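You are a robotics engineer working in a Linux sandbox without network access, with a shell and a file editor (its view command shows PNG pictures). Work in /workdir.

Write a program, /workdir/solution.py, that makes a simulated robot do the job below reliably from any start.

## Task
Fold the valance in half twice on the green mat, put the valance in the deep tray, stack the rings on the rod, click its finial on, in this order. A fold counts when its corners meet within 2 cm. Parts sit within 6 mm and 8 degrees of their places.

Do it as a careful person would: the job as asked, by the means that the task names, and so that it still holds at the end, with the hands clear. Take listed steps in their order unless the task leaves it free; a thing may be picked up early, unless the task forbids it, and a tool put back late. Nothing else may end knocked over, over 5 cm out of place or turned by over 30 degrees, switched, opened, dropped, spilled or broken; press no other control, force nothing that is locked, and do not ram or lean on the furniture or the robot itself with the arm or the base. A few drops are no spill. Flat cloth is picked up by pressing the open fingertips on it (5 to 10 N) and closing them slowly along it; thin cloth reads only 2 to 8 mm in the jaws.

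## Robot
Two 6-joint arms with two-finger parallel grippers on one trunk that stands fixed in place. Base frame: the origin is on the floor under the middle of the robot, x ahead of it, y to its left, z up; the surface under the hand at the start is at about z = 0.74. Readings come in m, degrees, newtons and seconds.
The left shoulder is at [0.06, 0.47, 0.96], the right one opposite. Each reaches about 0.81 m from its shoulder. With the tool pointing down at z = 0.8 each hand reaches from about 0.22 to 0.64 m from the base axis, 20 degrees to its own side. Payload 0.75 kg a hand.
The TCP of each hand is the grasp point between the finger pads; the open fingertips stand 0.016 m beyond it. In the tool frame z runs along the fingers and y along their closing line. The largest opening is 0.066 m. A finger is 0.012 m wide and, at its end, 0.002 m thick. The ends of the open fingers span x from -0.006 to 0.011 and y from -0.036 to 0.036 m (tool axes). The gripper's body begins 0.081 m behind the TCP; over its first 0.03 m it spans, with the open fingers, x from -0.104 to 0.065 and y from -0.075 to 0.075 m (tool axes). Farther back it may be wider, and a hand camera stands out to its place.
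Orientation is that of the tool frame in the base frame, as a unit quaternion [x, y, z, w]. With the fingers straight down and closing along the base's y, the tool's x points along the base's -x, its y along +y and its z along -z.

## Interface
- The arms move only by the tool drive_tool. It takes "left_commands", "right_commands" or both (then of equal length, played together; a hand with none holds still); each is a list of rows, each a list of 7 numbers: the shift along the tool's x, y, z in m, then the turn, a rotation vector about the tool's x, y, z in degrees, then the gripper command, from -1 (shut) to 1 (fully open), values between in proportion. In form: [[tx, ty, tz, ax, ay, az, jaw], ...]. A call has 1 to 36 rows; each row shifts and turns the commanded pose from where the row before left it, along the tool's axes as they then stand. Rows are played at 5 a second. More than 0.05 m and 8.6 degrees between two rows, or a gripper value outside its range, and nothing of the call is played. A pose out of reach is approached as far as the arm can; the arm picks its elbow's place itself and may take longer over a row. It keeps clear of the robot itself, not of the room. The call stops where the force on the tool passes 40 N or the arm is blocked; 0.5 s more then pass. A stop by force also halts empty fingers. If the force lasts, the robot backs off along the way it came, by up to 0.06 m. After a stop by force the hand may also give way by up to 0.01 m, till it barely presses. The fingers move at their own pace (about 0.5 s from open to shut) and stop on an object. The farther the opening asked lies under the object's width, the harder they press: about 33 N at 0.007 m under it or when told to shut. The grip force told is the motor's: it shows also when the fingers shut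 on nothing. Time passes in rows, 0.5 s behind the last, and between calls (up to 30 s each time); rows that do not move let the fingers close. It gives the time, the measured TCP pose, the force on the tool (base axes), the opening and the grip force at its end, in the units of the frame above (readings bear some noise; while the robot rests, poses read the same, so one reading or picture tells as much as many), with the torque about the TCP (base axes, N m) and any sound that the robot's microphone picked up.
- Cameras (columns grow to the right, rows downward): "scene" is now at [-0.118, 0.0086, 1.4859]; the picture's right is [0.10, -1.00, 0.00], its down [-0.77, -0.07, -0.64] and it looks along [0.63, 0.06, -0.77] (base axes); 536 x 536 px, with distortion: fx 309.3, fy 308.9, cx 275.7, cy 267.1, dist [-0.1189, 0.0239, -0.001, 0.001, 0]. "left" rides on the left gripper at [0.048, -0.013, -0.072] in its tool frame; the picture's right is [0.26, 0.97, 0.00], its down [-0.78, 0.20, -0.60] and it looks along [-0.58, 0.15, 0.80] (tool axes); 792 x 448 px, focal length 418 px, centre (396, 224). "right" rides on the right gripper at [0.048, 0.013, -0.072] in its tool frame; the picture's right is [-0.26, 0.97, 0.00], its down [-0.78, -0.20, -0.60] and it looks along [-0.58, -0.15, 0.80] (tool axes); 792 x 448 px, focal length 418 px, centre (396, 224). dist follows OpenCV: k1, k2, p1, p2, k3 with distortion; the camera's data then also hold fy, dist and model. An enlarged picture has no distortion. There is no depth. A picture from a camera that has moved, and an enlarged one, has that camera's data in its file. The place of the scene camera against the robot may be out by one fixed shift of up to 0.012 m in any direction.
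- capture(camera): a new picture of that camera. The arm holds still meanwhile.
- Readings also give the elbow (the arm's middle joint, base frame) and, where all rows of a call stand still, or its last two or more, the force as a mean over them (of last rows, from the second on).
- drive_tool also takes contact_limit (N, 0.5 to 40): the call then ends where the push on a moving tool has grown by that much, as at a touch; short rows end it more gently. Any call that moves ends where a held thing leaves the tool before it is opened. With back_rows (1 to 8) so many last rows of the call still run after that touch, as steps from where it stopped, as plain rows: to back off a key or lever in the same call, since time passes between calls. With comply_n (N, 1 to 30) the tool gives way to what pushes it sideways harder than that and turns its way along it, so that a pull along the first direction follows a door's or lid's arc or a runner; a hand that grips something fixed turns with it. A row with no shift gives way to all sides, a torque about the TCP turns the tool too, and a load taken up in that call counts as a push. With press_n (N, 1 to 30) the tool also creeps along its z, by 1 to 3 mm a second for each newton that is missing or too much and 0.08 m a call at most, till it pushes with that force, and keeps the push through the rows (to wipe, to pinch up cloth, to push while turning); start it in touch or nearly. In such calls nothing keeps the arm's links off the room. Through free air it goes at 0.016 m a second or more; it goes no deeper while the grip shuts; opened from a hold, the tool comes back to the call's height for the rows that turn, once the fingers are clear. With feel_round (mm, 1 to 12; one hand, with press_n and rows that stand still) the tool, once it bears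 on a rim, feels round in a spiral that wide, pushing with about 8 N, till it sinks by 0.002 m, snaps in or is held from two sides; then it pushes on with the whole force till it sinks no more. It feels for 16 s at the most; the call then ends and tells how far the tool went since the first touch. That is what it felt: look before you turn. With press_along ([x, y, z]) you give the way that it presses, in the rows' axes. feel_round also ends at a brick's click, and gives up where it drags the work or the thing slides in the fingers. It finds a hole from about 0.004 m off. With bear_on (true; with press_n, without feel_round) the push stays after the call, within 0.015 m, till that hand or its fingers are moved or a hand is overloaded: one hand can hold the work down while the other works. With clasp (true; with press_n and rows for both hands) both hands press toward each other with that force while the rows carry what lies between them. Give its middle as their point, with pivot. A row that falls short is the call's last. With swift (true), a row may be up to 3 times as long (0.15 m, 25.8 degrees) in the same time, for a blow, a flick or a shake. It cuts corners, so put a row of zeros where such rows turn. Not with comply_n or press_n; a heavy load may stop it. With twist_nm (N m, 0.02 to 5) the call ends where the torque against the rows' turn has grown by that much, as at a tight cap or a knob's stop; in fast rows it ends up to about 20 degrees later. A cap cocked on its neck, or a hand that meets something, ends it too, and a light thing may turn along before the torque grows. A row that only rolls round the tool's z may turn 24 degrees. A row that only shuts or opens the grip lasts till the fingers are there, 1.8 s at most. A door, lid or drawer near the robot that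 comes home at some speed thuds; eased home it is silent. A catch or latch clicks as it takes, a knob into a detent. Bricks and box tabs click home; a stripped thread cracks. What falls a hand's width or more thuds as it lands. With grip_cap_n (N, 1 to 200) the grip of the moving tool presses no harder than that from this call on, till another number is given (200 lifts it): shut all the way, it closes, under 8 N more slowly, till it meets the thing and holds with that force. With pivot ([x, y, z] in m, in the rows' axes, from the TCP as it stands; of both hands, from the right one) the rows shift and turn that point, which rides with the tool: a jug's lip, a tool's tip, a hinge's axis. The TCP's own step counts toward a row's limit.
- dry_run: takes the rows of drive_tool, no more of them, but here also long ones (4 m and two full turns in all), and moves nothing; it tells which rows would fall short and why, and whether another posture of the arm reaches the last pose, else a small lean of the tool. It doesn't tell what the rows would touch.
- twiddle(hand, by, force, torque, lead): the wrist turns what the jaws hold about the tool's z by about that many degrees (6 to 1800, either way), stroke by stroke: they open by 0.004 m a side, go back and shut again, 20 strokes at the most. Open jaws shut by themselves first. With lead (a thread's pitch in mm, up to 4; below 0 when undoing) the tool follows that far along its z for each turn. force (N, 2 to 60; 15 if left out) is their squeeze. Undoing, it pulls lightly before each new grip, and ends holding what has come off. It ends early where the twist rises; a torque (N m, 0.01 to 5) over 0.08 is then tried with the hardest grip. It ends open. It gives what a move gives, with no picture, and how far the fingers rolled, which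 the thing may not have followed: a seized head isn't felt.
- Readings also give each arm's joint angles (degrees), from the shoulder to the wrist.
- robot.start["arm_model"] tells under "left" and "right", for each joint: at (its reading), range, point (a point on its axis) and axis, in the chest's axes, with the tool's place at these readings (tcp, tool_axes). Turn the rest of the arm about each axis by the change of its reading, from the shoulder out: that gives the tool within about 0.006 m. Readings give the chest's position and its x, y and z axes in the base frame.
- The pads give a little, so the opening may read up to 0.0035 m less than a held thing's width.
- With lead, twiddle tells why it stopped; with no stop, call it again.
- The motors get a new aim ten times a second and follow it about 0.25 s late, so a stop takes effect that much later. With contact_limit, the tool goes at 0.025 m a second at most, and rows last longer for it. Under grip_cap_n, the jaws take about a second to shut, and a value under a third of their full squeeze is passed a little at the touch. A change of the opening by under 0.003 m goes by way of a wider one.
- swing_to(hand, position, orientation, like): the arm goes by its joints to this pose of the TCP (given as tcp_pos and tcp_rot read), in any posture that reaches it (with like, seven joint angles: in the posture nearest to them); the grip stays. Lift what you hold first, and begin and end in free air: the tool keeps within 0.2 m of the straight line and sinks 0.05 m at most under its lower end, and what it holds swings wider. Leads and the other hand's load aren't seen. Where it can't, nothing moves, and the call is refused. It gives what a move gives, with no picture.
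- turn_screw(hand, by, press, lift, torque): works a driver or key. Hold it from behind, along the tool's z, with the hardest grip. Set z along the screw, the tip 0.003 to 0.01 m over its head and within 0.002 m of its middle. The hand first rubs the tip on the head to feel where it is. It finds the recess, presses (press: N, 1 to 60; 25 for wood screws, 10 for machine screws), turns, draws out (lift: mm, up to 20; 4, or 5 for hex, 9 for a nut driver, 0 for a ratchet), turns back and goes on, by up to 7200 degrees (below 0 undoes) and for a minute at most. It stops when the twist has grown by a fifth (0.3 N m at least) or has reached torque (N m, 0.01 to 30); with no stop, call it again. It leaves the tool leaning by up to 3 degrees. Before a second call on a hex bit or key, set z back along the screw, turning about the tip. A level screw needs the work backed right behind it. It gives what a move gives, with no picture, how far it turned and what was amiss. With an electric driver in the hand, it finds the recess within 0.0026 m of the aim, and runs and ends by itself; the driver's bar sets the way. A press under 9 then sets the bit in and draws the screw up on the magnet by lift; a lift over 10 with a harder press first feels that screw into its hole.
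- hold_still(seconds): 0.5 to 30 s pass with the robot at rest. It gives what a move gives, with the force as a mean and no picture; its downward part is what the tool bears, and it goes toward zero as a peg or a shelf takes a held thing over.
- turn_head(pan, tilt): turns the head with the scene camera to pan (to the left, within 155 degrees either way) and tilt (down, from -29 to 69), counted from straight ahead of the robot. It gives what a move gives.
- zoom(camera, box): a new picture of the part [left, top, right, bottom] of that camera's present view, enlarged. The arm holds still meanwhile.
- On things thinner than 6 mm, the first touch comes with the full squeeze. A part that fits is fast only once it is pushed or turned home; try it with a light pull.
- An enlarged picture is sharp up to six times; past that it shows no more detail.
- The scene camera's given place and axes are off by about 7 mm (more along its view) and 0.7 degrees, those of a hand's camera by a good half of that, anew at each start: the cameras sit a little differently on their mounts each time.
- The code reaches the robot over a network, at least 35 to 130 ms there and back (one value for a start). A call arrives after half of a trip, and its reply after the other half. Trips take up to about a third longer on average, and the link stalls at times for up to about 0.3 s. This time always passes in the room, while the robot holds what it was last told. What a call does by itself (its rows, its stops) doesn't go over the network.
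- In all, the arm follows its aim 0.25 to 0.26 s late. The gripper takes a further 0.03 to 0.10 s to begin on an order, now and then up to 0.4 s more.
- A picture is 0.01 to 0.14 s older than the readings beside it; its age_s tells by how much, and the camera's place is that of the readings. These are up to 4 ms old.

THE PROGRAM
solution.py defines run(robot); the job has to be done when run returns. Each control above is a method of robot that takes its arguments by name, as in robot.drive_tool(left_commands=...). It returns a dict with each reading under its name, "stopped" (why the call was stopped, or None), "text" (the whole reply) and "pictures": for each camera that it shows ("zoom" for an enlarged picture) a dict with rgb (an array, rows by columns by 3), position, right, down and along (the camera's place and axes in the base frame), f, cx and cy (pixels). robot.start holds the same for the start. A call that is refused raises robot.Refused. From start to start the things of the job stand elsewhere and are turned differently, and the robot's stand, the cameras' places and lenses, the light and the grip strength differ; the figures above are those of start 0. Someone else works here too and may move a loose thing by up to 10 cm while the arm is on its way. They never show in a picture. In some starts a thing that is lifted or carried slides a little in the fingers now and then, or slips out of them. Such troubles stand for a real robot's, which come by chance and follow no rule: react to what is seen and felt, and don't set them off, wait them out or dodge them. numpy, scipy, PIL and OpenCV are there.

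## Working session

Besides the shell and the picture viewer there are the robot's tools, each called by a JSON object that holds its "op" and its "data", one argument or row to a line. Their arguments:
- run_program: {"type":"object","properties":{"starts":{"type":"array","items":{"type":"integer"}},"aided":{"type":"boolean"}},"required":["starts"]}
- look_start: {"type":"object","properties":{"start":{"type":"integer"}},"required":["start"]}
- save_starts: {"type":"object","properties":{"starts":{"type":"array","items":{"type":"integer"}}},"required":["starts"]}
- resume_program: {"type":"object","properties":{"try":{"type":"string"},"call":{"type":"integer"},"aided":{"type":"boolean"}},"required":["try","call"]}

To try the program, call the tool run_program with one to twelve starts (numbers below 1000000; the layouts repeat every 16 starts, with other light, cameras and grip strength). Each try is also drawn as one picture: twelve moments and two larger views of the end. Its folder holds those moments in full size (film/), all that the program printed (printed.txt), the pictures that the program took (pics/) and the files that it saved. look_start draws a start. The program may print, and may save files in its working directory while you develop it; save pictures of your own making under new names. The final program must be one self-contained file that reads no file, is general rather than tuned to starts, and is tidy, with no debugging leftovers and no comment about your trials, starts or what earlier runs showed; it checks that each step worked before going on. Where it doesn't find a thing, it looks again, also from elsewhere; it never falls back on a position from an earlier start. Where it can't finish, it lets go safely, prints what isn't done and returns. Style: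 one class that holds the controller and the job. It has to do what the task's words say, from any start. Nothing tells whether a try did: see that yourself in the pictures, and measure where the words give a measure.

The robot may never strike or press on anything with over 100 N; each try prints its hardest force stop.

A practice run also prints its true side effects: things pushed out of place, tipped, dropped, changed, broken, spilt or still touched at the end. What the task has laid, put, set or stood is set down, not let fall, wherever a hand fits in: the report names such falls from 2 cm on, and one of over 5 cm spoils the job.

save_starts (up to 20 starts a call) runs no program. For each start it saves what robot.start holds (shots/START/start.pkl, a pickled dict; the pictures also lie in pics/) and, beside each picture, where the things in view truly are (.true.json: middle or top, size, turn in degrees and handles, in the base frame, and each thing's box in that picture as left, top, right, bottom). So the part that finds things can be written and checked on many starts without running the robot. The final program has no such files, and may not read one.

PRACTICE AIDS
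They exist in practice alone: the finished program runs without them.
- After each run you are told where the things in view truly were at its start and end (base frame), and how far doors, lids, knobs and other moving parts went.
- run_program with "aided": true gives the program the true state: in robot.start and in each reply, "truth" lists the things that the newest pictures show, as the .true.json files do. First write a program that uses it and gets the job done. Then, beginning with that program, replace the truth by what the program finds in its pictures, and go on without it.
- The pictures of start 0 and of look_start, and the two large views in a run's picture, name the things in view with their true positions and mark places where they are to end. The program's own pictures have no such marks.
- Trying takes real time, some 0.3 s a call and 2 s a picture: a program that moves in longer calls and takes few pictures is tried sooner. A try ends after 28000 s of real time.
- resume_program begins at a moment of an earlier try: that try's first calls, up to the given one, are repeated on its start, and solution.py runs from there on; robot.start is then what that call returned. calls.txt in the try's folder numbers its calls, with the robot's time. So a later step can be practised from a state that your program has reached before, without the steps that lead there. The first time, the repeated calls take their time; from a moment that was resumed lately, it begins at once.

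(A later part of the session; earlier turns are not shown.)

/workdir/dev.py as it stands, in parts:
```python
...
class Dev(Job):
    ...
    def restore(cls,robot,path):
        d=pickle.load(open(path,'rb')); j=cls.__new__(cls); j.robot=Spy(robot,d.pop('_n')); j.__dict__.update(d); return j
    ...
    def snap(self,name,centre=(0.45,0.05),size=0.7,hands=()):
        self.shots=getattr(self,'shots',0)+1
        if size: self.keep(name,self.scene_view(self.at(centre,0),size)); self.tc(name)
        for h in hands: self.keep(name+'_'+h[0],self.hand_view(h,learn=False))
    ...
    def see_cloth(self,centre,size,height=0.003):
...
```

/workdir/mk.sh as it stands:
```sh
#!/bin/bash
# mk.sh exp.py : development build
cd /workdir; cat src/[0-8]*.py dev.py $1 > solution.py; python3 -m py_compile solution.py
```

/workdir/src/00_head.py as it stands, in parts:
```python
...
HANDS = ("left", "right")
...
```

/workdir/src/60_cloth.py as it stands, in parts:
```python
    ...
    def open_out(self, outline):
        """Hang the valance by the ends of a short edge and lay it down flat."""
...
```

```bash
cd /workdir; cat src/40_move* src/55_find*; cat src/30_arm*
```

```text
    # ------------------------------------------------------------------ moving

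    def joint_change(self, joints, start, end):
        """The small turns of the joints that take the tool from start to end."""
        columns = [np.r_[np.cross(axis, start[:3, 3] - point), axis] for axis, point in joints]
        motion = np.r_[end[:3, 3] - start[:3, 3], self.turn_of(end[:3, :3] @ start[:3, :3].T)]
        return np.linalg.lstsq(np.transpose(columns), motion, rcond=3e-3)[0]

    @staticmethod
    def slack(joints):
        """How far each joint rests from its command after turning forward, and after turning back."""
        weight = joints[5][1] + 0.1 * joints[5][0]
        arm, forearm = (np.linalg.norm((weight - joints[index][1])[:2]) for index in (1, 2))
        sag = [0, min(2.8 * arm - 0.24, 1.2), np.clip(7.7 * forearm - 1.5, 0.4, 1.4), 0, 0, 0.05]
        friction = [np.interp(arm, (0.35, 0.6), (0.35, 0.15)), min(0.1 + 1.3 * arm, 0.78), 0.5, 0.2, 0.18, 0.35]
        return np.radians(np.subtract(sag, friction)), np.radians(np.add(sag, friction))

    def commands(self, hand, poses, insist):
        """Commands that lead the poses by as much as the joints will stay behind."""
        last, command, commands = self.reading(hand), self.command[hand], []
        lag = self.joint_change(self.joints(hand, last), command, last)
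        for pose in poses:
            if pose is not None:
                wanted = self.command_for(hand, pose)
                joints = self.joints(hand, wanted)
                low, high = self.slack(joints)
                if insist:
                    low, high = np.minimum(low, lag), np.maximum(high, lag)
                lag = np.clip(lag - 8 * self.joint_change(joints, last, wanted), low, high)
                led = self.arm_error(joints, np.r_[-lag, np.zeros(13)]) @ wanted
                length, angle = self.apart(command, led)
                last, command = wanted, self.between(command, led, 1 / max(1, length / 0.049, angle / 8.4))
            commands.append(command)
        return commands

    def row(self, start, end, gap):
        shift = start[:3, :3].T @ (end[:3, 3] - start[:3, 3])
        turn = np.degrees(self.turn_of(start[:3, :3].T @ end[:3, :3]))
        return [float(value) for value in (*shift, *turn, np.clip(2 * gap / MAX_GAP - 1, -1, 1))]

    def play(self, steps, insist=False, **options):
        """Play one call of (pose, gap) steps for each hand named; no pose holds still.  True if it ran to its end."""
        rows, ends = {}, {}
        for hand, own in steps.items():
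            poses, gaps = zip(*own)
            commands = [self.command[hand]] + self.commands(hand, poses, insist)
            rows[hand + "_commands"] = [self.row(*step) for step in zip(commands, commands[1:], gaps)]
            ends[hand] = commands[-1]
        self.state = self.robot.drive_tool(**rows, **options)
        whole = not self.state["stopped"] and "out of reach" not in self.state["text"]
        for hand, own in steps.items():
            self.gap[hand] = own[-1][1]
            if whole:
                self.command[hand] = ends[hand]
                self.goal[hand] = ([self.goal[hand]] + [pose for pose, _ in own if pose is not None])[-1]
            else:
                self.command[hand], self.goal[hand] = self.reading(hand), self.where(hand)
                self.adrift.add(hand)
        return whole

    def move(self, paths, speed=0.2, gap=None, rest=0, **options):
        """Take the hands together through their lists of poses, the jaws going to gap on the way."""
        poses = {hand: [self.goal[hand]] + (path if isinstance(path, list) else [path]) for hand, path in paths.items()}
        steps = {hand: [] for hand in paths}
        for leg in range(len(next(iter(poses.values()))) - 1):
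            length, angle = np.max([self.apart(*own[leg:leg + 2]) for own in poses.values()], axis=0)
            count = int(np.ceil(max(1, angle / 7.5, 5 * length / speed) - 1e-3))
            for hand, own in poses.items():
                steps[hand] += [(self.between(own[leg], own[leg + 1], (index + 1) / count),
                                 self.gap[hand] if gap is None else gap) for index in range(count)]
        steps = {hand: own + own[-1:] * rest for hand, own in steps.items()}
        for first in range(0, len(next(iter(steps.values()))), 36):
            if not self.play({hand: own[first:first + 36] for hand, own in steps.items()}, **options):
                return False
        return True

    def settle(self, hands, within=0.001, tries=3):
        """Take out what the joints' friction has left between the hands and their goals."""
        for _ in range(tries):
            off = [hand for hand in hands if self.apart(self.where(hand), self.goal[hand])[0] > within]
            if not off:
                break
            self.play({hand: [(self.goal[hand], self.gap[hand])] for hand in off}, insist=True)

    def grip(self, hands, gap, rows=1, **options):
        """Bring the jaws to this gap, evenly over so many rows."""
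        return self.play({hand: [(None, own) for own in np.linspace(self.gap[hand], gap, rows + 1)[1:]]
                          for hand in hands}, **options)

    def anchor(self, hand):
        """After a stop the robot's command isn't known exactly; in free air, set it anew."""
        if hand in self.adrift:
            command = self.command_for(hand, self.goal[hand])
            self.state = self.robot.swing_to(hand=hand, position=command[:3, 3].tolist(),
                                             orientation=Rotation.from_matrix(command[:3, :3]).as_quat().tolist(),
                                             like=list(map(float, self.state[hand + "_joint angles"])))
            self.command[hand] = command
            self.adrift.remove(hand)

    def can_reach(self, hand, poses):
        commands = [self.command[hand]] + [self.command_for(hand, pose) for pose in poses]
        rows = [self.row(*step, self.gap[hand]) for step in zip(commands, commands[1:])]
        return "every row is in reach" in self.robot.dry_run(**{hand + "_commands": rows})


    def bearing(self, hand, place):
        return self.yaw_of(place[:2] - self.shoulder[hand][:2])

    def wrist_span(self, hand, pose):
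        return np.linalg.norm(pose[:3, 3] - (self.links[hand][2] + TIP[2]) * pose[:3, 2] - self.shoulder[hand])

    def reachable(self, hand, pose, axis=None):
        """The pose, leaning about a level axis by as much as the arm needs to reach it; near the trunk, only sideways."""
        if axis is None:
            outward = (pose[:3, 3] - self.shoulder[hand]) * (np.clip(10 * pose[0, 3] - 3, 0, 1), 1, 0)
            axis = self.unit(np.cross(outward, UP))
        for lean in np.radians(np.arange(0, 65, 1)):
            leaning = self.pose(pose[:3, 3], self.turn(lean * axis) @ pose[:3, :3])
            forearm = self.joints(hand, leaning @ self.pose(-TIP))[3][0]
            if self.wrist_span(hand, leaning) <= REACH and forearm @ leaning[:3, 2] > np.cos(WRIST_BEND):
                break
        return leaning

    def travel(self, poses, gap=None):
        """Go through free air to these poses, turning each wrist the way round that its range allows."""
        paths = {}
        for hand, pose in poses.items():
            ends = self.goal[hand], pose
            twists = [(self.yaw_of(-end[:, 0]) - self.bearing(hand, end[:3, 3]) + 180) % 360 - 180 for end in ends]
            middle = self.between(*ends, 0.5)
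            if abs(twists[1] - twists[0]) > 60:
                middle = self.downward(middle[:3, 3], self.bearing(hand, middle[:3, 3]) + np.mean(twists))
            paths[hand] = [self.reachable(hand, middle), pose]
        self.move(paths, speed=0.25, gap=gap)
        for hand in poses:
            self.anchor(hand)

    def rest_pose(self, hand):
        side = 1 if hand == "left" else -1
        return self.downward(self.at((0.24, 0.44 * side), 0.3), -15 * side)

    def park(self, *hands):
        self.travel({hand: self.rest_pose(hand) for hand in hands})

    # ------------------------------------------------------------------ finding the valance

    @staticmethod
    def disc(radius):
        return cv2.getStructuringElement(cv2.MORPH_ELLIPSE, (2 * int(radius) + 1,) * 2)

    def cloth_mask(self, rgb):
        """The valance in a top view: blue checks and the pale ones next to them."""
        red, green, blue = np.exp(self.colours(rgb))
        checks = ndimage.binary_opening((blue > 1.22 * red) & (blue > 1.22 * green), iterations=2)
        mask = (green ** 2 < 0.8 * red * blue) & (blue > 0.68 * red) & ((blue > 0.7) | (blue > 1.3 * red))
        mask &= ndimage.distance_transform_edt(~checks) < 24
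        labels, count = ndimage.label(ndimage.binary_opening(ndimage.binary_fill_holes(mask)))
        if not count or checks.sum() < 300:
            return None
        return labels == 1 + np.argmax(ndimage.sum(checks, labels, np.arange(count) + 1))

    def see_cloth(self, centre, size, height=0.003):
        """The valance's outline, counterclockwise; if it isn't wholly within size of centre, look wider."""
        for centre, size in ((centre, size), ((0.5, 0.0), 1.1)):
            view = self.scene_view(self.at(centre, 0), size)
            rgb, places = self.top_view(view, centre, size, height)
            mask = self.cloth_mask(rgb)
            if mask is not None and not (mask[[0, -1]].any() or mask[:, [0, -1]].any()):
                break
        if mask is None:
            raise Failed("the valance is not in view")
        self.cloth_view = view
        contour = max(cv2.findContours(mask.astype(np.uint8), cv2.RETR_EXTERNAL, cv2.CHAIN_APPROX_NONE)[0], key=len)
        return places[contour[:, 0, 1], contour[:, 0, 0]]

    def extreme(self, outline, direction):
        """The tip of an outline in this direction."""
        score = outline @ self.unit(direction)
        return outline[score > score.max() - 0.0015].mean(axis=0) + 0.001 * self.unit(direction)

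    def corners(self, outline):
        """Near right, far right, far left and near left corner of an outline that is roughly a rectangle."""
        ahead = self.heading((cv2.minAreaRect(np.float32(outline))[2] + 45) % 90 - 45)
        return np.array([self.extreme(outline, x * ahead + y * self.left_of(ahead))
                         for x, y in ((-1, -1), (1, -1), (1, 1), (-1, 1))])

    def count_folds(self, outline):
        """How often the valance is folded, by the sides and the area of its outline; None if it lies in disorder."""
        corners = self.corners(outline)
        sides = np.linalg.norm(np.roll(corners, -1, axis=0) - corners, axis=1)
        for folds, (size, slack) in enumerate(((VALANCE, 0.075), (FOLDED[1] + 0.005, 0.025), (FOLDED[2] + 0.006, 0.025))):
            if np.abs(sides - np.tile(size, 2)).max() < slack and cv2.contourArea(np.float32(outline)) > 0.85 * size.prod():
                return folds
        return None

    def along(self, outline, corner, way, distance):
        """The point at this distance from a corner along the outline, counterclockwise or not, and the way inward there."""
        line = np.roll(outline, -np.linalg.norm(outline - corner, axis=1).argmin(), axis=0)
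        line = np.roll(line[::-1], 1, axis=0) if way < 0 else line
        line = ndimage.gaussian_filter1d(line[:len(line) // 2], 8, axis=0, mode="nearest")
        line[0] = corner
        lengths = np.r_[0, np.cumsum(np.linalg.norm(np.diff(line, axis=0), axis=1))]
        before, point, after = np.transpose([np.interp(distance + np.array([-0.03, 0, 0.03]), lengths, part) for part in line.T])
        return point, way * self.left_of(self.unit(after - before))

    def middles(self, outline):
        """The middle of the near edge, the way inward there, and the middle of the far edge."""
        corners = self.corners(outline)
        (near, inward), (far, _) = (self.along(outline, corners[start], 1, np.linalg.norm(corners[start] - corners[end]) / 2)
                                    for start, end in ((3, 0), (1, 2)))
        return near, inward, far

    def flap_holds(self, outline):
        """Where to pinch both ends of a short edge whose one corner is folded over, as (point, closing direction), or None."""
        hull = cv2.convexHull(np.float32(outline))[:, 0].astype(float)
        spans = np.linalg.norm(hull[:, None] - hull, axis=2)
        free, opposite = sorted(hull[list(np.unravel_index(spans.argmax(), spans.shape))], key=lambda end: end[1])
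        beside = self.left_of(opposite - free)
        crease_end, other_crease = self.extreme(outline, -beside), self.extreme(outline, beside)
        crease_start = self.extreme(outline, self.left_of(free - crease_end))
        short, long = RUMPLED * VALANCE[::-1] - np.linalg.norm([crease_start - free, crease_end - opposite], axis=1)
        crease = np.linalg.norm(crease_end - crease_start)
        if min(short, long) < 0.08 or abs(np.hypot(short, long) - crease) > 0.04:
            return None
        way, foot = self.unit(crease_end - crease_start), (crease ** 2 + short ** 2 - long ** 2) / (2 * crease)
        tip = crease_start + foot * way + np.sqrt(short ** 2 - foot ** 2) * self.left_of(way)
        holds = {}
        for hand, corner, ends, (inset, margin) in (("left", tip, (crease_end, crease_start), (0.032, 0.023)),
                                                    ("right", free, (other_crease, crease_start), (0.024, 0.028))):
            lengthwise, crosswise = (self.unit(end - corner) for end in ends)
            holds[hand] = (corner + inset * lengthwise + margin * crosswise, lengthwise)
        return holds

    def edge_holds(self, outline, inset):
        """Where to pinch the two corners that lie nearest to the robot, as (point, closing direction)."""
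        corners, holds = self.corners(outline), {}
        for hand, index, way in (("left", 3, -1), ("right", 0, 1)):
            lengthwise, crosswise = (self.unit(self.along(outline, corners[index], own, 0.06)[0] - corners[index])
                                     for own in (way, -way))
            holds[hand] = (corners[index] + inset * lengthwise + 0.026 * crosswise, lengthwise)
        return holds

    def checks(self, corner, yaw, low, high, height):
        """The cloth's checks as last seen, from low to high millimetres inside the near left corner."""
        ahead, steps = self.heading(yaw), np.arange(low, high) / 1000
        places = corner + steps[:, None, None] * ahead - steps[:, None] * self.left_of(ahead)
        pixels = np.float32(self.project(self.cloth_view, np.dstack([places, np.full(places.shape[:2], MAT_Z + height)])))
        red, _, blue = self.colours(cv2.remap(self.cloth_view["rgb"], pixels[..., 0], pixels[..., 1], cv2.INTER_LINEAR))
        return blue - red

    def learn_corner(self, outline):
        """Note how the checks lie at the flat valance's near left corner, which stays on top in both folds."""
        corners = self.corners(outline)
        self.corner_checks = self.checks(corners[3], self.yaw_of(corners[2] - corners[3]), 3, 45, 0.002)

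    def bare_strip(self, edge, ahead):
        """How far the top layer's near edge lies behind this point of the outline, by its checks."""
        scores = cv2.matchTemplate(self.checks(edge + 0.035 * self.left_of(ahead), self.yaw_of(ahead), 1, 66, 0.004),
                                   self.corner_checks, cv2.TM_CCOEFF_NORMED)
        return (cv2.minMaxLoc(scores)[3][1] - 2) / 1000

    def see_corners(self, outline, size, height):
        """The folded valance's corners at its near left, as steps inward from the near and the left edge.

        The top layer's is found by its checks, and by its size one repeat of them is told from the next; those that lie
        farthest out show in the outline.  Gives where the steps begin, their two ways, and the top, nearest and leftmost corner.
        """
        corners = self.corners(outline)
        yaw = self.yaw_of(corners[2] - corners[3])
        ways = np.array([self.heading(yaw), self.heading(yaw - 90)])
        origin = (outline[np.linalg.norm(outline - corners[3], axis=1) < 0.022] @ ways.T).min(axis=0) @ ways
        expected = (np.diag(ways @ corners[[2, 0]].T) - size) @ ways
        steps, matches = np.stack(np.mgrid[-3:28, -3:28], axis=-1).reshape(-1, 2) / 1000, []
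        for own in yaw + np.arange(-12, 13, 3):
            scores = cv2.matchTemplate(self.checks(origin, own, 0, 72, height), self.corner_checks, cv2.TM_CCOEFF_NORMED).ravel()
            places = origin + steps @ np.array([self.heading(own), self.heading(own - 90)])
            ranks = scores - 3 * np.linalg.norm(places - expected, axis=1)
            matches.append((ranks.max(), places[ranks.argmax()]))
        top = ways @ (max(matches, key=lambda match: match[0])[1] - origin) - 0.001
        edge = (outline - origin) @ ways.T
        nearest, leftmost = self.edge_end(edge), self.edge_end(edge[:, ::-1])[::-1]
        return origin, ways, top, nearest + (0.001, -0.002), leftmost - 0.001

    @staticmethod
    def edge_end(points):
        """Where the edge ends that runs down the second axis toward the origin."""
        points = points[(points[:, 0] < 0.025) & (points[:, 1] < 0.06)]
        edge = points[points[:, 1] > 0.028]
        slant = np.clip(np.polyfit(edge[:, 1], edge[:, 0], 1)[0], -0.2, 0.2) if len(edge) > 10 else 0
        return points[np.argmin(points @ (1, 0.2 - slant))]
    # ------------------------------------------------------------------ arm model

    def reading(self, hand):
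        return self.pose(self.state[hand + "_tcp_pos"], Rotation.from_quat(self.state[hand + "_tcp_rot"]).as_matrix())

    def joints(self, hand, tool):
        """Axis of each joint, and a point on it, with the tool at this pose and the elbow up."""
        upper, fore, palm = self.links[hand]
        shoulder, wrist = self.shoulder[hand], tool[:3, 3] - palm * tool[:3, 2]
        span = min(np.linalg.norm(wrist - shoulder), upper + fore - 1e-4)
        out = self.unit(wrist - shoulder)
        hinge = self.unit(np.cross(UP, out))
        foot = (span ** 2 + upper ** 2 - fore ** 2) / (2 * span)
        elbow = shoulder + foot * out + np.sqrt(max(upper ** 2 - foot ** 2, 0)) * np.cross(out, hinge)
        forearm = self.unit(wrist - elbow)
        return [(UP, shoulder), (hinge, shoulder), (hinge, elbow), (forearm, wrist),
                (self.unit(np.cross(forearm, tool[:3, 2])), wrist), (tool[:3, 2], wrist)]

    def arm_error(self, joints, errors):
        """The motion that takes the tool from where it is read to where it is."""
        shoulder, elbow = joints[0][1], joints[2][1]
        tilt = self.turn([*errors[9:11], 0])
        motion = self.pose(shoulder - tilt @ shoulder + errors[6:9], tilt)
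        stretch = {2: errors[11] * self.unit(elbow - shoulder), 3: errors[12] * joints[3][0]}
        for index, (axis, point) in enumerate(joints):
            turn = self.turn(axis * errors[index])
            motion = motion @ self.pose(point - turn @ point + stretch.get(index, 0), turn)
        return motion

    def true_pose(self, hand, read):
        return self.arm_error(self.joints(hand, read), self.errors[hand]) @ read @ self.pose(TIP)

    def command_for(self, hand, pose):
        tool = read = pose @ self.pose(-TIP)
        for _ in range(4):
            read = np.linalg.inv(self.arm_error(self.joints(hand, read), self.errors[hand])) @ tool
        return read

    def where(self, hand):
        return self.true_pose(hand, self.reading(hand))

    def mounted(self, mount, errors):
        """The hand camera's true pose in the tool frame, from the one that is told."""
        return self.pose(mount[:3, 3] + errors[13:16], self.turn(errors[16:19]) @ mount[:3, :3])

    def fit_arm(self, hand):
        """Joint offsets, link lengths and camera mount that explain all that the hand camera has seen."""
        usual = np.repeat([0.03, 0.06, 0.008, 0.005, 0.001, 0.005, 0.007], [3, 3, 3, 2, 2, 3, 3])

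        def misses(errors):
            parts = [errors / usual]
            for read, joints, mount, seen in self.sightings[hand]:
                camera = self.arm_error(joints, errors) @ read @ self.mounted(mount, errors)
                parts += [(camera[:3, 3] - seen[:3, 3]) / 0.0004,
                          cv2.Rodrigues(camera[:3, :3] @ seen[:3, :3].T)[0].ravel() / 0.0015]
            if hand in self.tip_pixels:
                view, pixels = self.tip_pixels[hand]
                camera = dict(view, pose=self.mounted(view["mount"], errors))
                parts.append((self.project(camera, self.tip_corners(hand)) - pixels).ravel() / 2)
            return np.concatenate(parts)

        wanted = self.command_for(hand, self.goal[hand])
        self.errors[hand] = least_squares(misses, self.errors[hand], x_scale=usual, loss="soft_l1", f_scale=2,
                                          max_nfev=15).x
        self.goal[hand] = self.true_pose(hand, wanted)

    @staticmethod
    def tip_corners(hand):
        """The four inner corners of the open fingertips in the tool frame."""
        side = (MAX_GAP / 2 + 0.0006) * (1 if hand == "left" else -1)
        return TIP + [(0.0048, -side, 0), (-0.0048, -side, 0), (0.0048, side, 0), (-0.0048, side, 0)]

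    def find_tips(self, hand, views):
        """Find the open fingertips: what stays dark in views of different backgrounds."""
        rgb = np.array([cv2.GaussianBlur(view["rgb"], (0, 0), 0.7) for view in views], np.float32)
        green = np.sort(rgb[..., 1] - 0.5 * rgb[..., 0], axis=0)[-2]
        dark = green < 0.55 * np.median(green[:60])
        flip = 1 if hand == "left" else -1
        expected = self.project(dict(views[0], pose=self.mounted(views[0]["mount"], self.errors[hand])),
                                self.tip_corners(hand))
        rows, columns = np.nonzero(ndimage.binary_opening(dark))
        points, pixels = np.c_[columns, rows], []
        for near, way in zip(expected, ((1, -1), (1, 0.25), (-0.3, -1), (-1, -0.15))):
            close = points[np.abs(points - near).max(axis=1) < 55]
            if not len(close):
                return
            score = close @ (way[0] * flip, way[1])
            pixels.append(close[score > score.max() - 0.7].mean(axis=0))
        if np.abs(pixels - expected).max() < 45:
            self.tip_pixels[hand] = ({key: views[0][key] for key in ("f", "cx", "cy", "mount")}, np.array(pixels))
```

```bash
cd /workdir; ls runs | tail -30; ls runs/109_437; cat runs/109_437/log.txt | cut -c1-260 | head -60; cat e64.py; cat st2.py; cat seq.py
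```

```text
099_start427
099_start428
099_start429
099_start430
099_start431
099_start432
099_start433
099_start434
099_start435
100_start427
101_start429
102_start425
103_start429
104_start425
105_start429
106_start425
107_start429
108_start425
109_start436
109_start437
109_start438
109_start439
109_start440
109_start441
109_start442
109_start443
109_start444
109_start445
109_start446
109_start447
class T(Dev):
    def rel(self,l):
        c=(np.array(self.truth()[0]['own_corners'])+self.off()-[0,0,MAT_Z])*1000
        lean=[round(np.degrees(np.arcsin(self.goal[h][1,2]))) for h in HANDS]
        self.note('REL',l,'lean',lean,c[0].round(),np.c_[(c[1:]-c[0])[:,:2]].round().astype(int).tolist())
    def carry(self,*a,**k):
        super().carry(*a,**k); self.rel('carry')
V=[{'lead':30},{'draw':{'left':0.005,'right':0}},{'end':0.036}]
def run(robot):
    s,v=variant(*[(s,v) for v in V for s in('101_start429','102_start425')]); P.update(v)
    j=T.restore(robot,f'/workdir/runs/{s}/ck_slid.pkl')
    j.drag_in(*j._o); j.snap('end',j._o[1][0],0.4); j.rel('end')
"""corner offsets (B,C,D less A; x,y in mm) at: fold 1 first/last, fold 2 first/last, tray first/last"""
import glob,sys,re,ast,numpy as np
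rows=[]
for run in sum((sorted(glob.glob(f'/workdir/runs/{a}*'),key=lambda r:int(r.split('start')[-1])) for a in sys.argv[1:]),[]):
    S={}
    for l in open(run+'/log.txt'):
        m=re.match(r'TRUTH (\w+) (\[\[.*\]\]) top (\S+) open (\S+) gaps (.*)',l)
        if m: S.setdefault(m[1],[]).append(np.array(ast.literal_eval(m[2]))[:,:2])
    r=[]
    for k in('f1','f2','in'):
        for i in(0,-1):
            if k not in S: r+=[np.nan]*(4 if k=='f1' else 6); continue
            c=S[k][i]; r+=[*(c[1]-c[0]),*(c[3]-c[2])] if k=='f1' else list((c[1:]-c[0]).ravel())
    rows.append((run.split('/')[-1].replace('start',''),r))
def show(n,r):
    f=lambda v:'   .' if np.isnan(v) else f'{v:4.0f}'
    print(f'{n:8}',' |'.join(''.join(map(f,r[a:b])) for a,b in((0,4),(4,8),(8,14),(14,20),(20,26),(26,32))))
print('         f1 B-A D-C       | dressed          | f2 B C D less A          | dressed                  | tray                     | dressed')
for n,r in rows: show(n,r)
R=np.array([r for _,r in rows],float); show('median',np.nanmedian(R,0)); show('mad',1.48*np.nanmedian(np.abs(R-np.nanmedian(R,0)),0))
import glob,sys,re,ast,numpy as np
for run in sum((sorted(glob.glob(f'/workdir/runs/{a}*'),key=lambda r:int(r.split('start')[-1])) for a in sys.argv[1:]),[]):
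    L=open(run+'/log.txt').read().split('\n'); out=[run.split('/')[-1].replace('start','')]; last=None; fin={}
    for l in L:
        if l.startswith('variant'): out.append(re.sub(r"[{}' ]|0\.0+(?=[1-9])",'',l[8:]))
        if l.startswith('scooped'): out.append('sc'+'/'.join(re.findall(r'\], \S+, (\S+),',l)))
        if l.startswith('bare'): out.append('b%.0f'%(1000*float(l[5:])))
        if l.startswith(('FAILED','DONE','SLIP')): out.append(l)
        m=re.match(r'TRUTH (\w+) (\[\[.*\]\]) top (\S+) open (\S+) gaps (.*)',l)
        if m and m[1] in('open','f1','f2','in'):
            c=np.array(ast.literal_eval(m[2])); g=ast.literal_eval(m[5])
            if m[1]!=last: out.append('| '+m[1]); last=m[1]
            out.append(m[4] if m[1]=='open' else max(g[:2]) if m[1]=='f1' else f"{max(g)}{['AB','CD','AC','AD','BC','BD'][int(np.argmax(g))]}")
    p=open(run+'/printed.txt').read()
    if 'Traceback' in p: out.append(p.strip().split('\n')[-1])
    if 'OUT OF REACH' in p: out.append('OOR')
    print(*out)ls: cannot access 'runs/109_437': No such file or directory
cat: runs/109_437/log.txt: No such file or directory
```

```bash
cd /workdir; python3 seq.py 109 099; cut -c1-250 runs/109_start437/log.txt | head -30; echo; cut -c1-250 runs/109_start442/log.txt | head -50; cat ms.py
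```

```text
109_436 | open 0.6 0.95 | f1 18 18 16 12 b13 | f2 17CD 17CD 16CD 16CD 13CD 13CD sc6.1/3.5 | in 22AD 22AD 19AD 18AD 14AD DONE
109_437 | open 0.6 SLIP 0.29 FAILED it found no way there; nothing moved OOR
109_438 | open 0.6 0.91 | f1 20 20 18 17 11 b13 | f2 19CD 19CD 18CD 17CD 17CD sc6.1/3.1 | in 21AD 21AD 16AD DONE
109_439 | open 0.6 0.99 | f1 17 17 14 12 b13 SLIP | f2 22AD 22AD 15AD 15AD sc10.6/4.6 | in 21CD 21CD 18AC DONE OOR
109_440 | open 0.6 0.92 | f1 17 17 13 b13 | f2 25AD 25AD 23AD 21AD 21AD 21AD 21AD sc5.3/5.3 | in 30AD 30AD 26AD 24AD 17AB DONE
109_441 | open 0.6 0.91 | f1 15 15 14 12 b11 | f2 19AD 19AD 13AC 13AC sc9.3/4.1 | in 16CD 16CD DONE
109_442 | open 0.6 0.98 | f1 14 14 10 b11 SLIP | open 0.15 FAILED it found no way there; nothing moved OOR
109_443 | open 0.6 0.9 | f1 19 19 11 b11 | f2 22AD 22AD 13AC 13AC sc10.1/5.9 | in 19CD 19CD 15AC DONE
109_444 | open 0.6 0.91 | f1 16 16 14 10 b11 | f2 28AD 28AD 22AD 21AD 21AD 17AD 17AD sc4.6/4.9 | in 26AD 26AD 17AB DONE
109_445 | open 0.6 0.92 | f1 17 17 13 11 b12 | f2 23AD 23AD 13AD 13AD sc5.8/5.8 | in 15AD 15AD DONE
109_446 | open 0.6 0.99 | f1 17 17 9 b12 | f2 16AD 16AD 16AD sc8.0/4.1 | in 16CD 16CD 12CD DONE
109_447 | open 0.6 0.92 | f1 16 16 15 12 10 b10 | f2 20AC 20AC 21AC 21AC sc5.4/2.4 | in 18CD 18CD DONE
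099_424 | open 0.6 0.89 | f1 20 20 19 19 20 19 18 12 b13 | f2 22AD 22AD 18CD 18CD sc8.1/3.3 | in 23AD 23AD 18CD DONE
099_425 | open 0.6 0.99 | f1 16 16 12 b13 | f2 26AD 26AD 16AC 16AC 16AC 15AC 16AC 16AC sc5.3/7.0 | in 22AD 22AD 17AC 17AC 18AC 17CD 19CD 18CD DONE
099_426 | open 0.6 0.99 | f1 20 20 16 8 b10 | f2 21AC 21AC 20AC 20AC 20AC 25AC 27AC 36AD 36AD sc6.5/4.4 | in 17AD 17AD 14AD DONE
099_427 | open 0.6 SLIP 0.23 FAILED it found no way there; nothing moved OOR
099_428 | open 0.6 0.99 | f1 15 15 14 13 13 b13 | f2 23AD 23AD 17AD 17AD sc7.0/3.4 | in 21AD 21AD 12AB DONE
099_429 | open 0.6 0.93 | f1 16 16 10 b12 | f2 19AD 19AD 15AD 11AC 11AC sc5.3/5.1 | in 20AC 20AC 20CD 18AC 17AC 21AC 18AC 16CD DONE
099_430 | open 0.6 0.92 | f1 17 17 13 12 b11 | f2 17AD 17AD 13AD 13AD 13AD sc10.6/4.0 | in 19CD 19CD 18AC 18CD 18CD 19AC 19CD 21AC 21CD DONE
099_431 | open 0.6 0.9 | f1 20 20 20 19 19 18 10 b12 | f2 19AD 19AD 18AD 12AB 12AB sc7.8/4.8 | in 18AC 18AC 17AC 14AC DONE
099_432 | open 0.6 0.93 | f1 17 17 11 b12 | f2 15AD 15AD 14AD 17AD 15AD 16AD 12AC 11AC 11AC sc8.1/4.7 | in 21AD 21AD 16AC 15AC 16CD 17CD 19CD 18CD 18CD DONE
099_433 | open 0.6 0.92 | f1 16 16 12 12 b11 | f2 18AD 18AD 14AD 14AD sc4.2/4.2 | in 17AD 17AD 16AD 16CD DONE
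099_434 | open 0.6 0.91 | f1 18 18 12 11 b12 | f2 21AD 21AD 17AD 17AD sc8.0/4.1 | in 19AD 19AD 14AD DONE
099_435 | open 0.6 0.93 | f1 17 17 12 10 b13 | f2 23AD 23AD 13AC 15AC 14AC 14AC 14AC sc4.0/4.6 | in 19AD 19AD 16CD 17CD DONE
CHECKPOINT calibrate call 20 t 18.8
lane 0.035 0.25
CHECKPOINT choose_lane call 22 t 18.8
TRUTH open [[382, -9, 2], [334, -233, 5], [428, 39, 14], [556, 257, 2]] top 0.766 open 0.6 gaps [229, 253, 68, 318, 288, 538]
corners [[335.0, -234.0], [624.0, 10.0], [554.0, 256.0], [264.0, 40.0]]
CHECKPOINT foldsNone call 23 t 18.8
pinched #28 t=43 [('l', [456.0, 3.0, 2.0], 5.1, 2.4, 7.7), ('r', [361.0, -200.0, 2.0], 10.5, 8.8, 11.6)]
STOP #29 t=44 l n=4 at [457.3   3.4  56.6] err [  2.6  -2.8 -23.4] [ 0.  -0.3  0.4] F [0.8, -0.9, 0.4] gap 2.4 8.0  stopped in row 4 (right hand): the held thing left the tool; the commanded pose is now the measured one
STOP #29 t=44 r n=4 at [ 357.9 -199.    50.3] err [  3.4   2.  -29.7] [ 0.3 -0.6  0.1] F [0.7, 0.3, -0.2] gap 0.0 13.0  stopped in row 4 (right hand): the held thing left the tool; the commanded pose is now the measured one
SLIP
TRUTH open [[401, 10, 7], [359, 26, 6], [615, 183, 1], [556, 257, 2]] top 0.786 open 0.29 gaps [45, 95, 275, 292, 300, 304]
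corners [[286.0, -29.0], [653.0, 174.0], [554.0, 256.0], [271.0, 21.0]]
CHECKPOINT foldsNone_37 call 37 t 58.8
STOP #38 t=62 l n=12 at [305.7 100.5 115.7] err [ 9.6 79.3 17.7] [2.7 0.8 6.4] F [-1.5, 23.9, -4.9] gap 35.4 0.0  
STOP #38 t=62 r n=12 at [327.7 -56.7 119.4] err [ 19.8 -56.6  21.4] [ -0.4  -0.  -11.3] F [-1.9, -23.1, 3.9] gap 36.0 0.1  
    TEXT ['left hand out of reach, approached as far as the arm can: row 11 (row 11: the arm would meet the other arm; short by 0.022 m and 1.0 degrees)']
STOP #41 t=65 l n=3 at [329.3 100.7  75.4] err [33.2 79.5 47.4] [4.  1.4 9.6] F [-2.1, 28.2, -5.8] gap 35.4 0.1 {'grip_cap_n': 200} 
STOP #41 t=65 r n=3 at [353.4 -58.7  80.3] err [ 45.6 -58.6  52.3] [ -1.3  -0.2 -11.9] F [-1.3, -27.4, 6.0] gap 36.0 0.1 {'grip_cap_n': 200} 
    TEXT ['left hand out of reach, approached as far as the arm can: row 2 (row 2: the arm would meet the other arm; short by 0.031 m and 2.0 degrees)', 'right hand out of reach, approached as far as the arm can: row 2 (row 2: the arm would meet the 
STOP #42 t=66 l n=12 at [330.1 100.2  75.8] err [34.  79.  77.8] [4.  1.2 9.5] F [-0.2, -1.5, -0.6] gap 35.4 0.0  stopped in row 1 (left hand): the arm was blocked (hand on the other arm); the commanded pose is now the measured one
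STOP #42 t=66 r n=12 at [353.8 -58.3  80.1] err [ 46.  -58.2  82.1] [ -1.3  -0.2 -11.9] F [0.2, 0.7, 0.9] gap 36.0 0.1  stopped in row 1 (left hand): the arm was blocked (hand on the other arm); the commanded pose is now the measured one
    TEXT ['left hand out of reach, approached as far as the arm can: row 1 (row 1: the arm would meet the other arm; short by 0.008 m and 1.0 degrees)', 'right hand out of reach, approached as far as the arm can: row 1 (row 1: the arm would meet the 
pinched #44 t=70 [('l', [329.0, 101.0, 75.0], -0.3, 0.0, 25.6), ('r', [354.0, -59.0, 80.0], 0.2, 0.0, 25.4)]
FAILED it found no way there; nothing moved

CHECKPOINT calibrate call 20 t 17.6
lane 0.049421448832128914 0.25
CHECKPOINT choose_lane call 22 t 17.6
TRUTH open [[381, 94, 2], [333, -130, 5], [427, 142, 14], [555, 360, 2]] top 0.766 open 0.6 gaps [229, 253, 68, 318, 288, 538]
corners [[334.0, -131.0], [623.0, 116.0], [551.0, 360.0], [263.0, 145.0]]
CHECKPOINT foldsNone call 23 t 17.6
pinched #28 t=35 [('l', [455.0, 109.0, 1.0], 1.9, 2.4, 9.8), ('r', [355.0, -93.0, 1.0], 6.8, 2.4, 10.0)]
TRUTH open [[285, -134, 1], [751, -122, 4], [762, 220, 1], [284, 217, 2]] top 0.749 open 0.98 gaps [466, 478, 594, 351, 342, 577]
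corners [[283.0, -133.0], [741.0, -124.0], [760.0, 219.0], [283.0, 216.0]]
CHECKPOINT folds0 call 37 t 55.6
pinched #42 t=71 [('l', [524.0, 211.0, 1.0], 1.8, 2.6, 9.6), ('r', [523.0, -108.0, 2.0], 2.9, 2.6, 9.6)]
TRUTH f1 [[270, -137, 4], [274, -126, 1], [271, 228, 1], [269, 214, 3]] top 0.754 open 0.52 gaps [12, 14, 365, 351, 354, 340]
corners [[270.0, -137.0], [516.0, -129.0], [513.0, 231.0], [269.0, 227.0]]
CHECKPOINT folds1 call 50 t 88.1
TRUTH f1 [[270, -137, 4], [274, -126, 1], [271, 228, 1], [269, 214, 3]] top 0.754 open 0.52 gaps [12, 14, 365, 351, 354, 340]
corners [[270.0, -137.0], [515.0, -129.0], [513.0, 231.0], [269.0, 227.0]]
top 1 [-0. 14.] [ 2.3 -0. ] [ 2.4 -1. ] [15.7  1.   2.5] False 0
TRUTH f1 [[268, -131, 5], [273, -126, 1], [272, 230, 1], [274, 221, 4]] top 0.755 open 0.51 gaps [8, 10, 361, 352, 356, 347]
corners [[268.0, -132.0], [513.0, -129.0], [509.0, 230.0], [270.0, 229.0]]
top 1 [4. 8.] [ 2.1 -1. ] [ 1.1 -1. ] [10.3  1.   2.5] False 0
CHECKPOINT dressed1 call 58 t 98.2
bare 0.011
pinched #63 t=111 [('r', [260.0, 58.0, 1.0], 3.4, 1.9, 9.4), ('l', [489.0, 49.0, 2.0], 3.7, 2.4, 9.3)]
STOP #66 t=116 l n=13 at [485.6 198.9 194. ] err [ -2.1 -45.6   6. ] [-1.4 -1.3 -0.6] F [-1.9, 1.6, -0.3] gap 2.4 7.6  stopped in row 9 (right hand): the held thing left the tool; the commanded pose is now the measured one
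STOP #66 t=116 r n=13 at [256.9 201.6 185.6] err [ -1.3 -42.9  -2.4] [-12.3  -0.6   0.8] F [1.0, 4.2, -0.2] gap 0.0 25.0  stopped in row 9 (right hand): the held thing left the tool; the commanded pose is now the measured one
SLIP
TRUTH open [[386, 185, 4], [387, 196, 2], [396, 198, 1], [397, 211, 1]] top 0.796 open 0.15 gaps [11, 13, 17, 28, 9, 18]
corners [[427.0, 155.0], [655.0, 207.0], [643.0, 239.0], [393.0, 258.0]]
CHECKPOINT foldsNone_73 call 73 t 129.2
STOP #74 t=136 l n=32 at [407.7 253.1 109.8] err [-9.7 12.9 11.8] [-0.1 -0.1  3.2] F [-1.5, 1.8, -0.7] gap 36.2 0.1  
STOP #74 t=136 r n=32 at [422.5 130.3 113.5] err [-14.8 -47.3  15.5] [-17.5  -1.9  -0.4] F [-0.8, -1.8, 2.0] gap 36.0 0.0  
    TEXT ['right hand out of reach, approached as far as the arm can: row 30 (row 30: joint 2 at its end (1 is at the shoulder); short by 0.009 m and 3.0 degrees)']
STOP #77 t=139 l n=3 at [411.8 247.7  83.7] err [-5.6  7.5 55.7] [-0.2 -0.3  2.3] F [-1.1, -0.3, 0.9] gap 36.2 0.0 {'grip_cap_n': 200} 
STOP #77 t=139 r n=3 at [419.8 127.8 102.6] err [-17.5 -49.7  74.6] [-18.7  -1.2  -0.2] F [0.2, 1.7, 0.0] gap 36.0 0.1 {'grip_cap_n': 200} 
    TEXT ['right hand out of reach, approached as far as the arm can: row 1 (row 1: joint 2 at its end (1 is at the shoulder); short by 0.025 m and 7.0 degrees)']
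STOP #78 t=140 l n=12 at [414.8 241.6  49.9] err [-2.6  1.4 51.9] [-0.4 -0.3  0.5] F [-2.4, 0.9, 0.8] gap 36.2 0.1  
STOP #78 t=140 r n=12 at [429.9 148.4  76.2] err [ -7.4 -29.1  78.2] [ 24.2 -21.6   3.1] F [-2.2, -3.1, 1.5] gap 36.0 0.1  
    TEXT ['right hand out of reach, approached as far as the arm can: row 5 (row 5: joint 2 at its end (1 is at the shoulder); short by 0.006 m and 2.0 degrees)']
pinched #80 t=144 [('l', [415.0, 239.0, 49.0], -0.2, 0.0, 24.8), ('r', [431.0, 149.0, 77.0], 0.8, 0.0, 21.2)]
STOP #84 t=148 l n=18 at [414.2 243.   51.7] err [ -3.9   4.8 -45.3] [-0.5 -0.1  0.9] F [-0.3, 0.1, -1.0] gap 36.0 0.0  
STOP #84 t=148 r n=18 at [426.8 145.4  71.8] err [ -9.9 -34.1 -25.2] [-30.3   9.   -1.2] F [1.0, 0.7, 1.0] gap 36.0 0.2  
    TEXT ['right hand out of reach, approached as far as the arm can: row 1 (row 1: joint 2 at its end (1 is at the shoulder); short by 0.009 m and 6.0 degrees)']
STOP #87 t=150 l n=5 at [415.7 241.   46.3] err [-2.4  2.7 19.3] [-0.4  0.   0.9] F [-1.7, 1.5, -0.3] gap 36.0 0.2 {'grip_cap_n': 200} 
STOP #87 t=150 r n=5 at [423.8 141.9  62.1] err [-12.9 -37.6  35.1] [-31.3   9.6  -1.2] F [0.5, 0.3, 0.0] gap 36.0 0.0 {'grip_cap_n': 200} 
    TEXT ['right hand out of reach, approached as far as the arm can: row 1 (row 1: joint 2 at its end (1 is at the shoulder); short by 0.012 m and 8.0 degrees)']
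STOP #88 t=151 l n=8 at [417.6 236.5  38. ] err [-0.4 -1.7 41. ] [-0.9 -0.6  0. ] F [-1.4, 1.4, 1.0] gap 36.0 0.1  
STOP #88 t=151 r n=8 at [429.3 148.7  58.8] err [ -7.4 -30.8  61.8] [ 20.5 -19.2   1.8] F [-2.0, -1.1, 1.3] gap 36.0 0.0  
    TEXT ['right hand out of reach, approached as far as the arm can: row 2 (row 2: joint 2 at its end (1 is at the shoulder); short by 0.006 m and 2.0 degrees)']
pinched #90 t=155 [('l', [419.0, 235.0, 38.0], 1.4, 0.0, 25.3), ('r', [431.0, 150.0, 62.0], -0.8, 0.0, 25.3)]
FAILED it found no way there; nothing moved
import sys,glob,cv2,numpy as np,os
pat,H=sys.argv[1],int(sys.argv[2]); rows=[]
for run in sum((sorted(glob.glob(f'/workdir/runs/{a}*'),key=lambda r:int(r.split('start')[-1])) for a in sys.argv[3:]),[]):
    r=[]
    for f in sorted(sum((glob.glob(run+'/'+p) for p in pat.split(',')),[])):
        im=cv2.imread(f); k=H/im.shape[0]; im=cv2.resize(im,(round(im.shape[1]*k),H),interpolation=cv2.INTER_AREA)
        cv2.putText(im,(os.path.basename(run).replace('start','')+' ' if not r else '')+os.path.basename(f)[1:-4],(4,14),0,0.45,(0,255,255),1); r.append(im)
    if r: rows.append(np.hstack(r))
W=max(r.shape[1] for r in rows); rows=[cv2.copyMakeBorder(r,0,0,0,W-r.shape[1]+3,0) for r in rows]
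n=max(1,1950//W); rows+=[rows[0]*0]*(-len(rows)%n)
cv2.imwrite('/workdir/v/t.png',np.vstack([np.hstack(rows[i:i+n]) for i in range(0,len(rows),n)]))
```

```bash
cd /workdir; grep -h '^pinched' runs/09[0-9]*/log.txt runs/109*/log.txt runs/08[1-9]*/log.txt| python3 -c "
import sys,re,ast,collections
rows=[]
for l in sys.stdin:
    s=l[l.index('[('):].strip(); s=re.sub(r'np\.float64\(([^)]*)\)',r'\1',s)
    rows.append(ast.literal_eval(s))
c=collections.defaultdict(list)
for r in rows:
    if len(r)==1: c['single'].append(r[0][3]); continue
    d={h[0]:h for h in r}
    kind='f2' if r[0][0]=='r' else 'f1' if abs(d['l'][1][0]-d['r'][1][0])<40 and d['l'][1][0]>400 else 'open'
    for h in 'lr': c[kind+h].append(d[h][3])
for k,v in c.items(): print(k,len(v),sorted(v))
"
```

```text
openl 45 [0.0, 0.0, 0.0, 2.0, 2.0, 2.0, 2.2, 2.2, 2.2, 2.3, 2.3, 2.3, 2.3, 2.3, 2.3, 2.3, 2.4, 2.4, 2.4, 2.4, 2.4, 2.4, 2.4, 2.4, 2.4, 2.4, 2.5, 2.5, 2.5, 2.5, 2.5, 2.5, 2.5, 2.5, 2.5, 2.5, 2.5, 2.6, 2.6, 2.6, 2.6, 6.5, 7.3, 7.3, 9.5]
openr 45 [0.0, 0.0, 2.3, 2.4, 2.4, 2.4, 2.4, 2.4, 2.5, 2.5, 2.5, 2.5, 2.5, 2.5, 2.5, 2.5, 2.5, 2.5, 2.5, 2.5, 2.5, 2.5, 2.6, 2.6, 2.6, 2.6, 2.6, 2.6, 2.6, 2.6, 2.6, 2.6, 2.6, 2.6, 2.6, 2.6, 2.7, 2.7, 2.7, 2.7, 2.7, 2.7, 2.7, 8.8, 10.5]
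f1l 42 [0.0, 0.0, 2.2, 2.3, 2.3, 2.3, 2.4, 2.4, 2.4, 2.4, 2.5, 2.5, 2.5, 2.5, 2.5, 2.6, 2.6, 2.6, 2.6, 2.6, 2.6, 2.6, 2.6, 2.6, 2.6, 2.6, 2.6, 2.6, 2.7, 2.7, 2.7, 2.7, 2.7, 2.7, 2.7, 2.7, 2.7, 2.7, 2.8, 2.8, 2.8, 2.8]
f1r 42 [0.0, 0.0, 2.2, 2.3, 2.3, 2.3, 2.3, 2.3, 2.3, 2.3, 2.4, 2.4, 2.4, 2.4, 2.4, 2.4, 2.5, 2.5, 2.5, 2.5, 2.5, 2.5, 2.5, 2.5, 2.5, 2.5, 2.6, 2.6, 2.6, 2.6, 2.6, 2.6, 2.6, 2.6, 2.6, 2.6, 2.7, 2.7, 2.7, 2.7, 2.7, 2.8]
f2l 43 [2.1, 2.1, 2.1, 2.2, 2.2, 2.2, 2.2, 2.2, 2.2, 2.2, 2.2, 2.2, 2.2, 2.3, 2.3, 2.3, 2.3, 2.3, 2.3, 2.3, 2.3, 2.3, 2.3, 2.3, 2.3, 2.4, 2.4, 2.4, 2.5, 2.6, 2.9, 2.9, 3.2, 3.8, 3.8, 4.4, 4.5, 4.8, 4.8, 5.0, 5.0, 7.5, 10.3]
f2r 43 [0.0, 1.8, 1.9, 1.9, 1.9, 1.9, 1.9, 1.9, 1.9, 2.0, 2.0, 2.0, 2.0, 2.0, 2.0, 2.0, 2.4, 2.4, 2.4, 2.4, 2.4, 2.4, 2.4, 2.5, 2.5, 2.5, 2.5, 2.5, 2.5, 2.5, 2.5, 2.5, 2.5, 2.5, 2.5, 2.6, 2.6, 2.6, 2.6, 2.6, 2.6, 2.7, 2.7]
single 11 [0.0, 1.8, 2.0, 2.0, 2.3, 2.3, 2.5, 2.6, 3.1, 4.6, 9.7]
```

```bash
cd /workdir; for r in runs/0[5-9]*_start* runs/10*_start*; do [ -f $r/log.txt ] || continue; if grep -q 'calibrate' $r/log.txt; then echo -n "$(basename $r):"; grep -c SLIP $r/log.txt; fi; done | awk -F: '{n++; if($2>0){s++; print $1,$2}} END{print n,s}'; for r in $(grep -l SLIP runs/0[6-9]*_start*/log.txt runs/10*_start*/log.txt); do echo == $r; grep -B3 SLIP $r | grep -E 'STOP|pinched|scooped' | cut -c1-200 | head -4; done | head -120
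```

```text
075_start306 1
099_start427 1
109_start437 1
109_start439 1
109_start442 1
48 5
== runs/075_start306/log.txt
pinched #91 t=139 [('r', [271.0, 53.0, 0.0], 5.6, 9.0, 10.1), ('l', [496.0, 30.0, 2.0], 7.6, 3.9, 6.1)]
STOP #92 t=140 l n=4 at [492.5  32.6  39. ] err [  0.8  -2.4 -41. ] [ 0.6  0.8 -0.1] F [-0.9, 1.2, 1.1] gap 2.4 8.1  stopped in row 4 (right hand): the held thing left the tool; the commanded pose is 
STOP #92 t=140 r n=4 at [269.8  53.9  40.1] err [  2.7   3.5 -39.9] [ 0.5  0.  -0.1] F [0.2, -0.3, 0.8] gap 0.0 0.1  stopped in row 4 (right hand): the held thing left the tool; the commanded pose is 
== runs/099_start427/log.txt
pinched #28 t=29 [('l', [454.0, 11.0, 3.0], 3.3, 7.3, 20.0), ('r', [356.0, -195.0, 1.0], 6.3, 10.5, 8.4)]
STOP #31 t=34 l n=8 at [404.5 154.5 335.1] err [ 104.5  -18.  -144.9] [ 10.2  -2.5 -18.3] F [-1.3, 0.3, -1.8] gap 2.1 6.4  stopped in row 5 (right hand): the held thing left the tool; the commanded po
STOP #31 t=34 r n=8 at [324.5 -87.8 336.7] err [  24.5   14.7 -143.3] [-16.9   4.2 -18.5] F [1.7, 0.4, 0.7] gap 0.0 0.0  stopped in row 5 (right hand): the held thing left the tool; the commanded pose
== runs/109_start437/log.txt
pinched #28 t=43 [('l', [456.0, 3.0, 2.0], 5.1, 2.4, 7.7), ('r', [361.0, -200.0, 2.0], 10.5, 8.8, 11.6)]
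STOP #29 t=44 l n=4 at [457.3   3.4  56.6] err [  2.6  -2.8 -23.4] [ 0.  -0.3  0.4] F [0.8, -0.9, 0.4] gap 2.4 8.0  stopped in row 4 (right hand): the held thing left the tool; the commanded pose is n
STOP #29 t=44 r n=4 at [ 357.9 -199.    50.3] err [  3.4   2.  -29.7] [ 0.3 -0.6  0.1] F [0.7, 0.3, -0.2] gap 0.0 13.0  stopped in row 4 (right hand): the held thing left the tool; the commanded pose 
== runs/109_start439/log.txt
STOP #74 t=141 l n=17 at [507.4  20.2  13.2] err [ 2.1 -0.8  1.2] [-0.4 -0.1  0.1] F [-0.9, 0.7, 0.5] gap 2.3 8.1  
STOP #74 t=141 r n=17 at [278.   22.4  15.5] err [0.2 1.4 3.5] [0. 0. 0.] F [1.3, 0.5, 0.5] gap 2.3 8.5  
== runs/109_start442/log.txt
pinched #63 t=111 [('r', [260.0, 58.0, 1.0], 3.4, 1.9, 9.4), ('l', [489.0, 49.0, 2.0], 3.7, 2.4, 9.3)]
STOP #66 t=116 l n=13 at [485.6 198.9 194. ] err [ -2.1 -45.6   6. ] [-1.4 -1.3 -0.6] F [-1.9, 1.6, -0.3] gap 2.4 7.6  stopped in row 9 (right hand): the held thing left the tool; the commanded pose i
STOP #66 t=116 r n=13 at [256.9 201.6 185.6] err [ -1.3 -42.9  -2.4] [-12.3  -0.6   0.8] F [1.0, 4.2, -0.2] gap 0.0 25.0  stopped in row 9 (right hand): the held thing left the tool; the commanded pos
```

```bash
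cd /workdir; cat > e65.py <<'E'
class T(Dev):
    def rise(self,hands,height=0.1):
        for h in (0.01,0.02,0.04,0.08):
            super().rise(hands,h); self.st('risen')
        self.snap('up',size=0,hands=['right'])
        raise SystemExit
    def st(self,l,hands=HANDS):
        super().st(l,hands)
        if l=='pinched': self.snap('p',size=0,hands=['right'])
def run(robot):
    j=T.restore(robot,'/workdir/runs/109_start437/ck_foldsNone.pkl')
    o=j.see_cloth((0.5,j.lane),0.7)
    try: j.open_out(o)
    except SystemExit: pass
E
./mk.sh e65.py; sed -n 20,32p runs/109_start437/calls.txt | cut -c1-200
```

```text
20 19.2 s zoom
21 19.5 s zoom
22 22.1 s zoom
23 22.3 s zoom
24 25.6 s drive_tool
25 26.6 s drive_tool
26 27.9 s drive_tool
27 41.2 s drive_tool
28 42.8 s drive_tool
29 44.3 s drive_tool
30 45.2 s swing_to
31 46.0 s swing_to
32 48.1 s drive_tool
```

{"op": "resume_program", "data": {
  "try": "109_start437",
  "call": 23,
  "aided": true
}}

```text
start 437: the program ran to its end; ended at 37 s after 12 calls; force stops 0; side effects: cafe curtain is still touched; picture: runs/110_start437/film.png
truly, at the start (base frame, m): valance middle [0.434, 0.011, 0.746], its own corners [[0.379, -0.011, 0.742], [0.331, -0.235, 0.745], [0.425, 0.037, 0.754], [0.553, 0.255, 0.742]], 60% lying open; green mat top [0.612, 0.019, 0.74], turned -90.0 degrees; order tray top [0.449, -0.38, 0.745], turned -82.0 degrees; curtain ring rod middle [0.546, 0.359, 0.785], turned -87.0 degrees; curtain ring middle [0.371, 0.455, 0.745], turned -77.0 degrees; curtain ring middle [0.284, 0.34, 0.75], turned -44.0 degrees; curtain ring middle [0.39, 0.335, 0.75], turned -100.0 degrees; curtain ring middle [0.304, 0.263, 0.75], turned -14.0 degrees; curtain ring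 middle [0.316, 0.565, 0.745], turned -18.0 degrees; ball finial middle [0.418, 0.263, 0.76], turned -94.0 degrees; curtain ring tray middle [0.349, 0.303, 0.744], turned -94.0 degrees; deep tray middle [0.449, -0.38, 0.755], turned -82.0 degrees
truly, at the end (base frame, m): valance middle [0.43, 0.006, 0.759], its own corners [[0.378, -0.021, 0.742], [0.333, -0.227, 0.811], [0.446, 0.038, 0.806], [0.553, 0.255, 0.742]], 58% lying open; green mat top [0.612, 0.019, 0.74], turned -90.0 degrees; order tray top [0.449, -0.38, 0.745], turned -82.0 degrees; curtain ring rod middle [0.546, 0.359, 0.785], turned -87.0 degrees; curtain ring middle [0.371, 0.455, 0.745], turned -77.0 degrees; curtain ring middle [0.284, 0.34, 0.75], turned -44.0 degrees; curtain ring middle [0.39, 0.335, 0.75], turned -100.0 degrees; curtain ring middle [0.304, 0.263, 0.75], turned -14.0 degrees; curtain ring middle [0.316, 0.565, 0.745], turned -18.0 degrees; ball finial middle [0.418, 0.263, 0.76], turned -94.0 degrees; deep tray middle [0.449, -0.38, 0.755], turned -82.0 degrees; curtain ring tray middle [0.349, 0.303, 0.744], turned -94.0 degrees; bobbin case middle [0.35, -0.62, 0.747], turned -90.0 degrees; bobbin cover middle [0.445, -0.625, 0.758], turned -90.0 degrees; thread guide post middle [0.51, -0.62, 0.766], turned -90.0 degrees
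```

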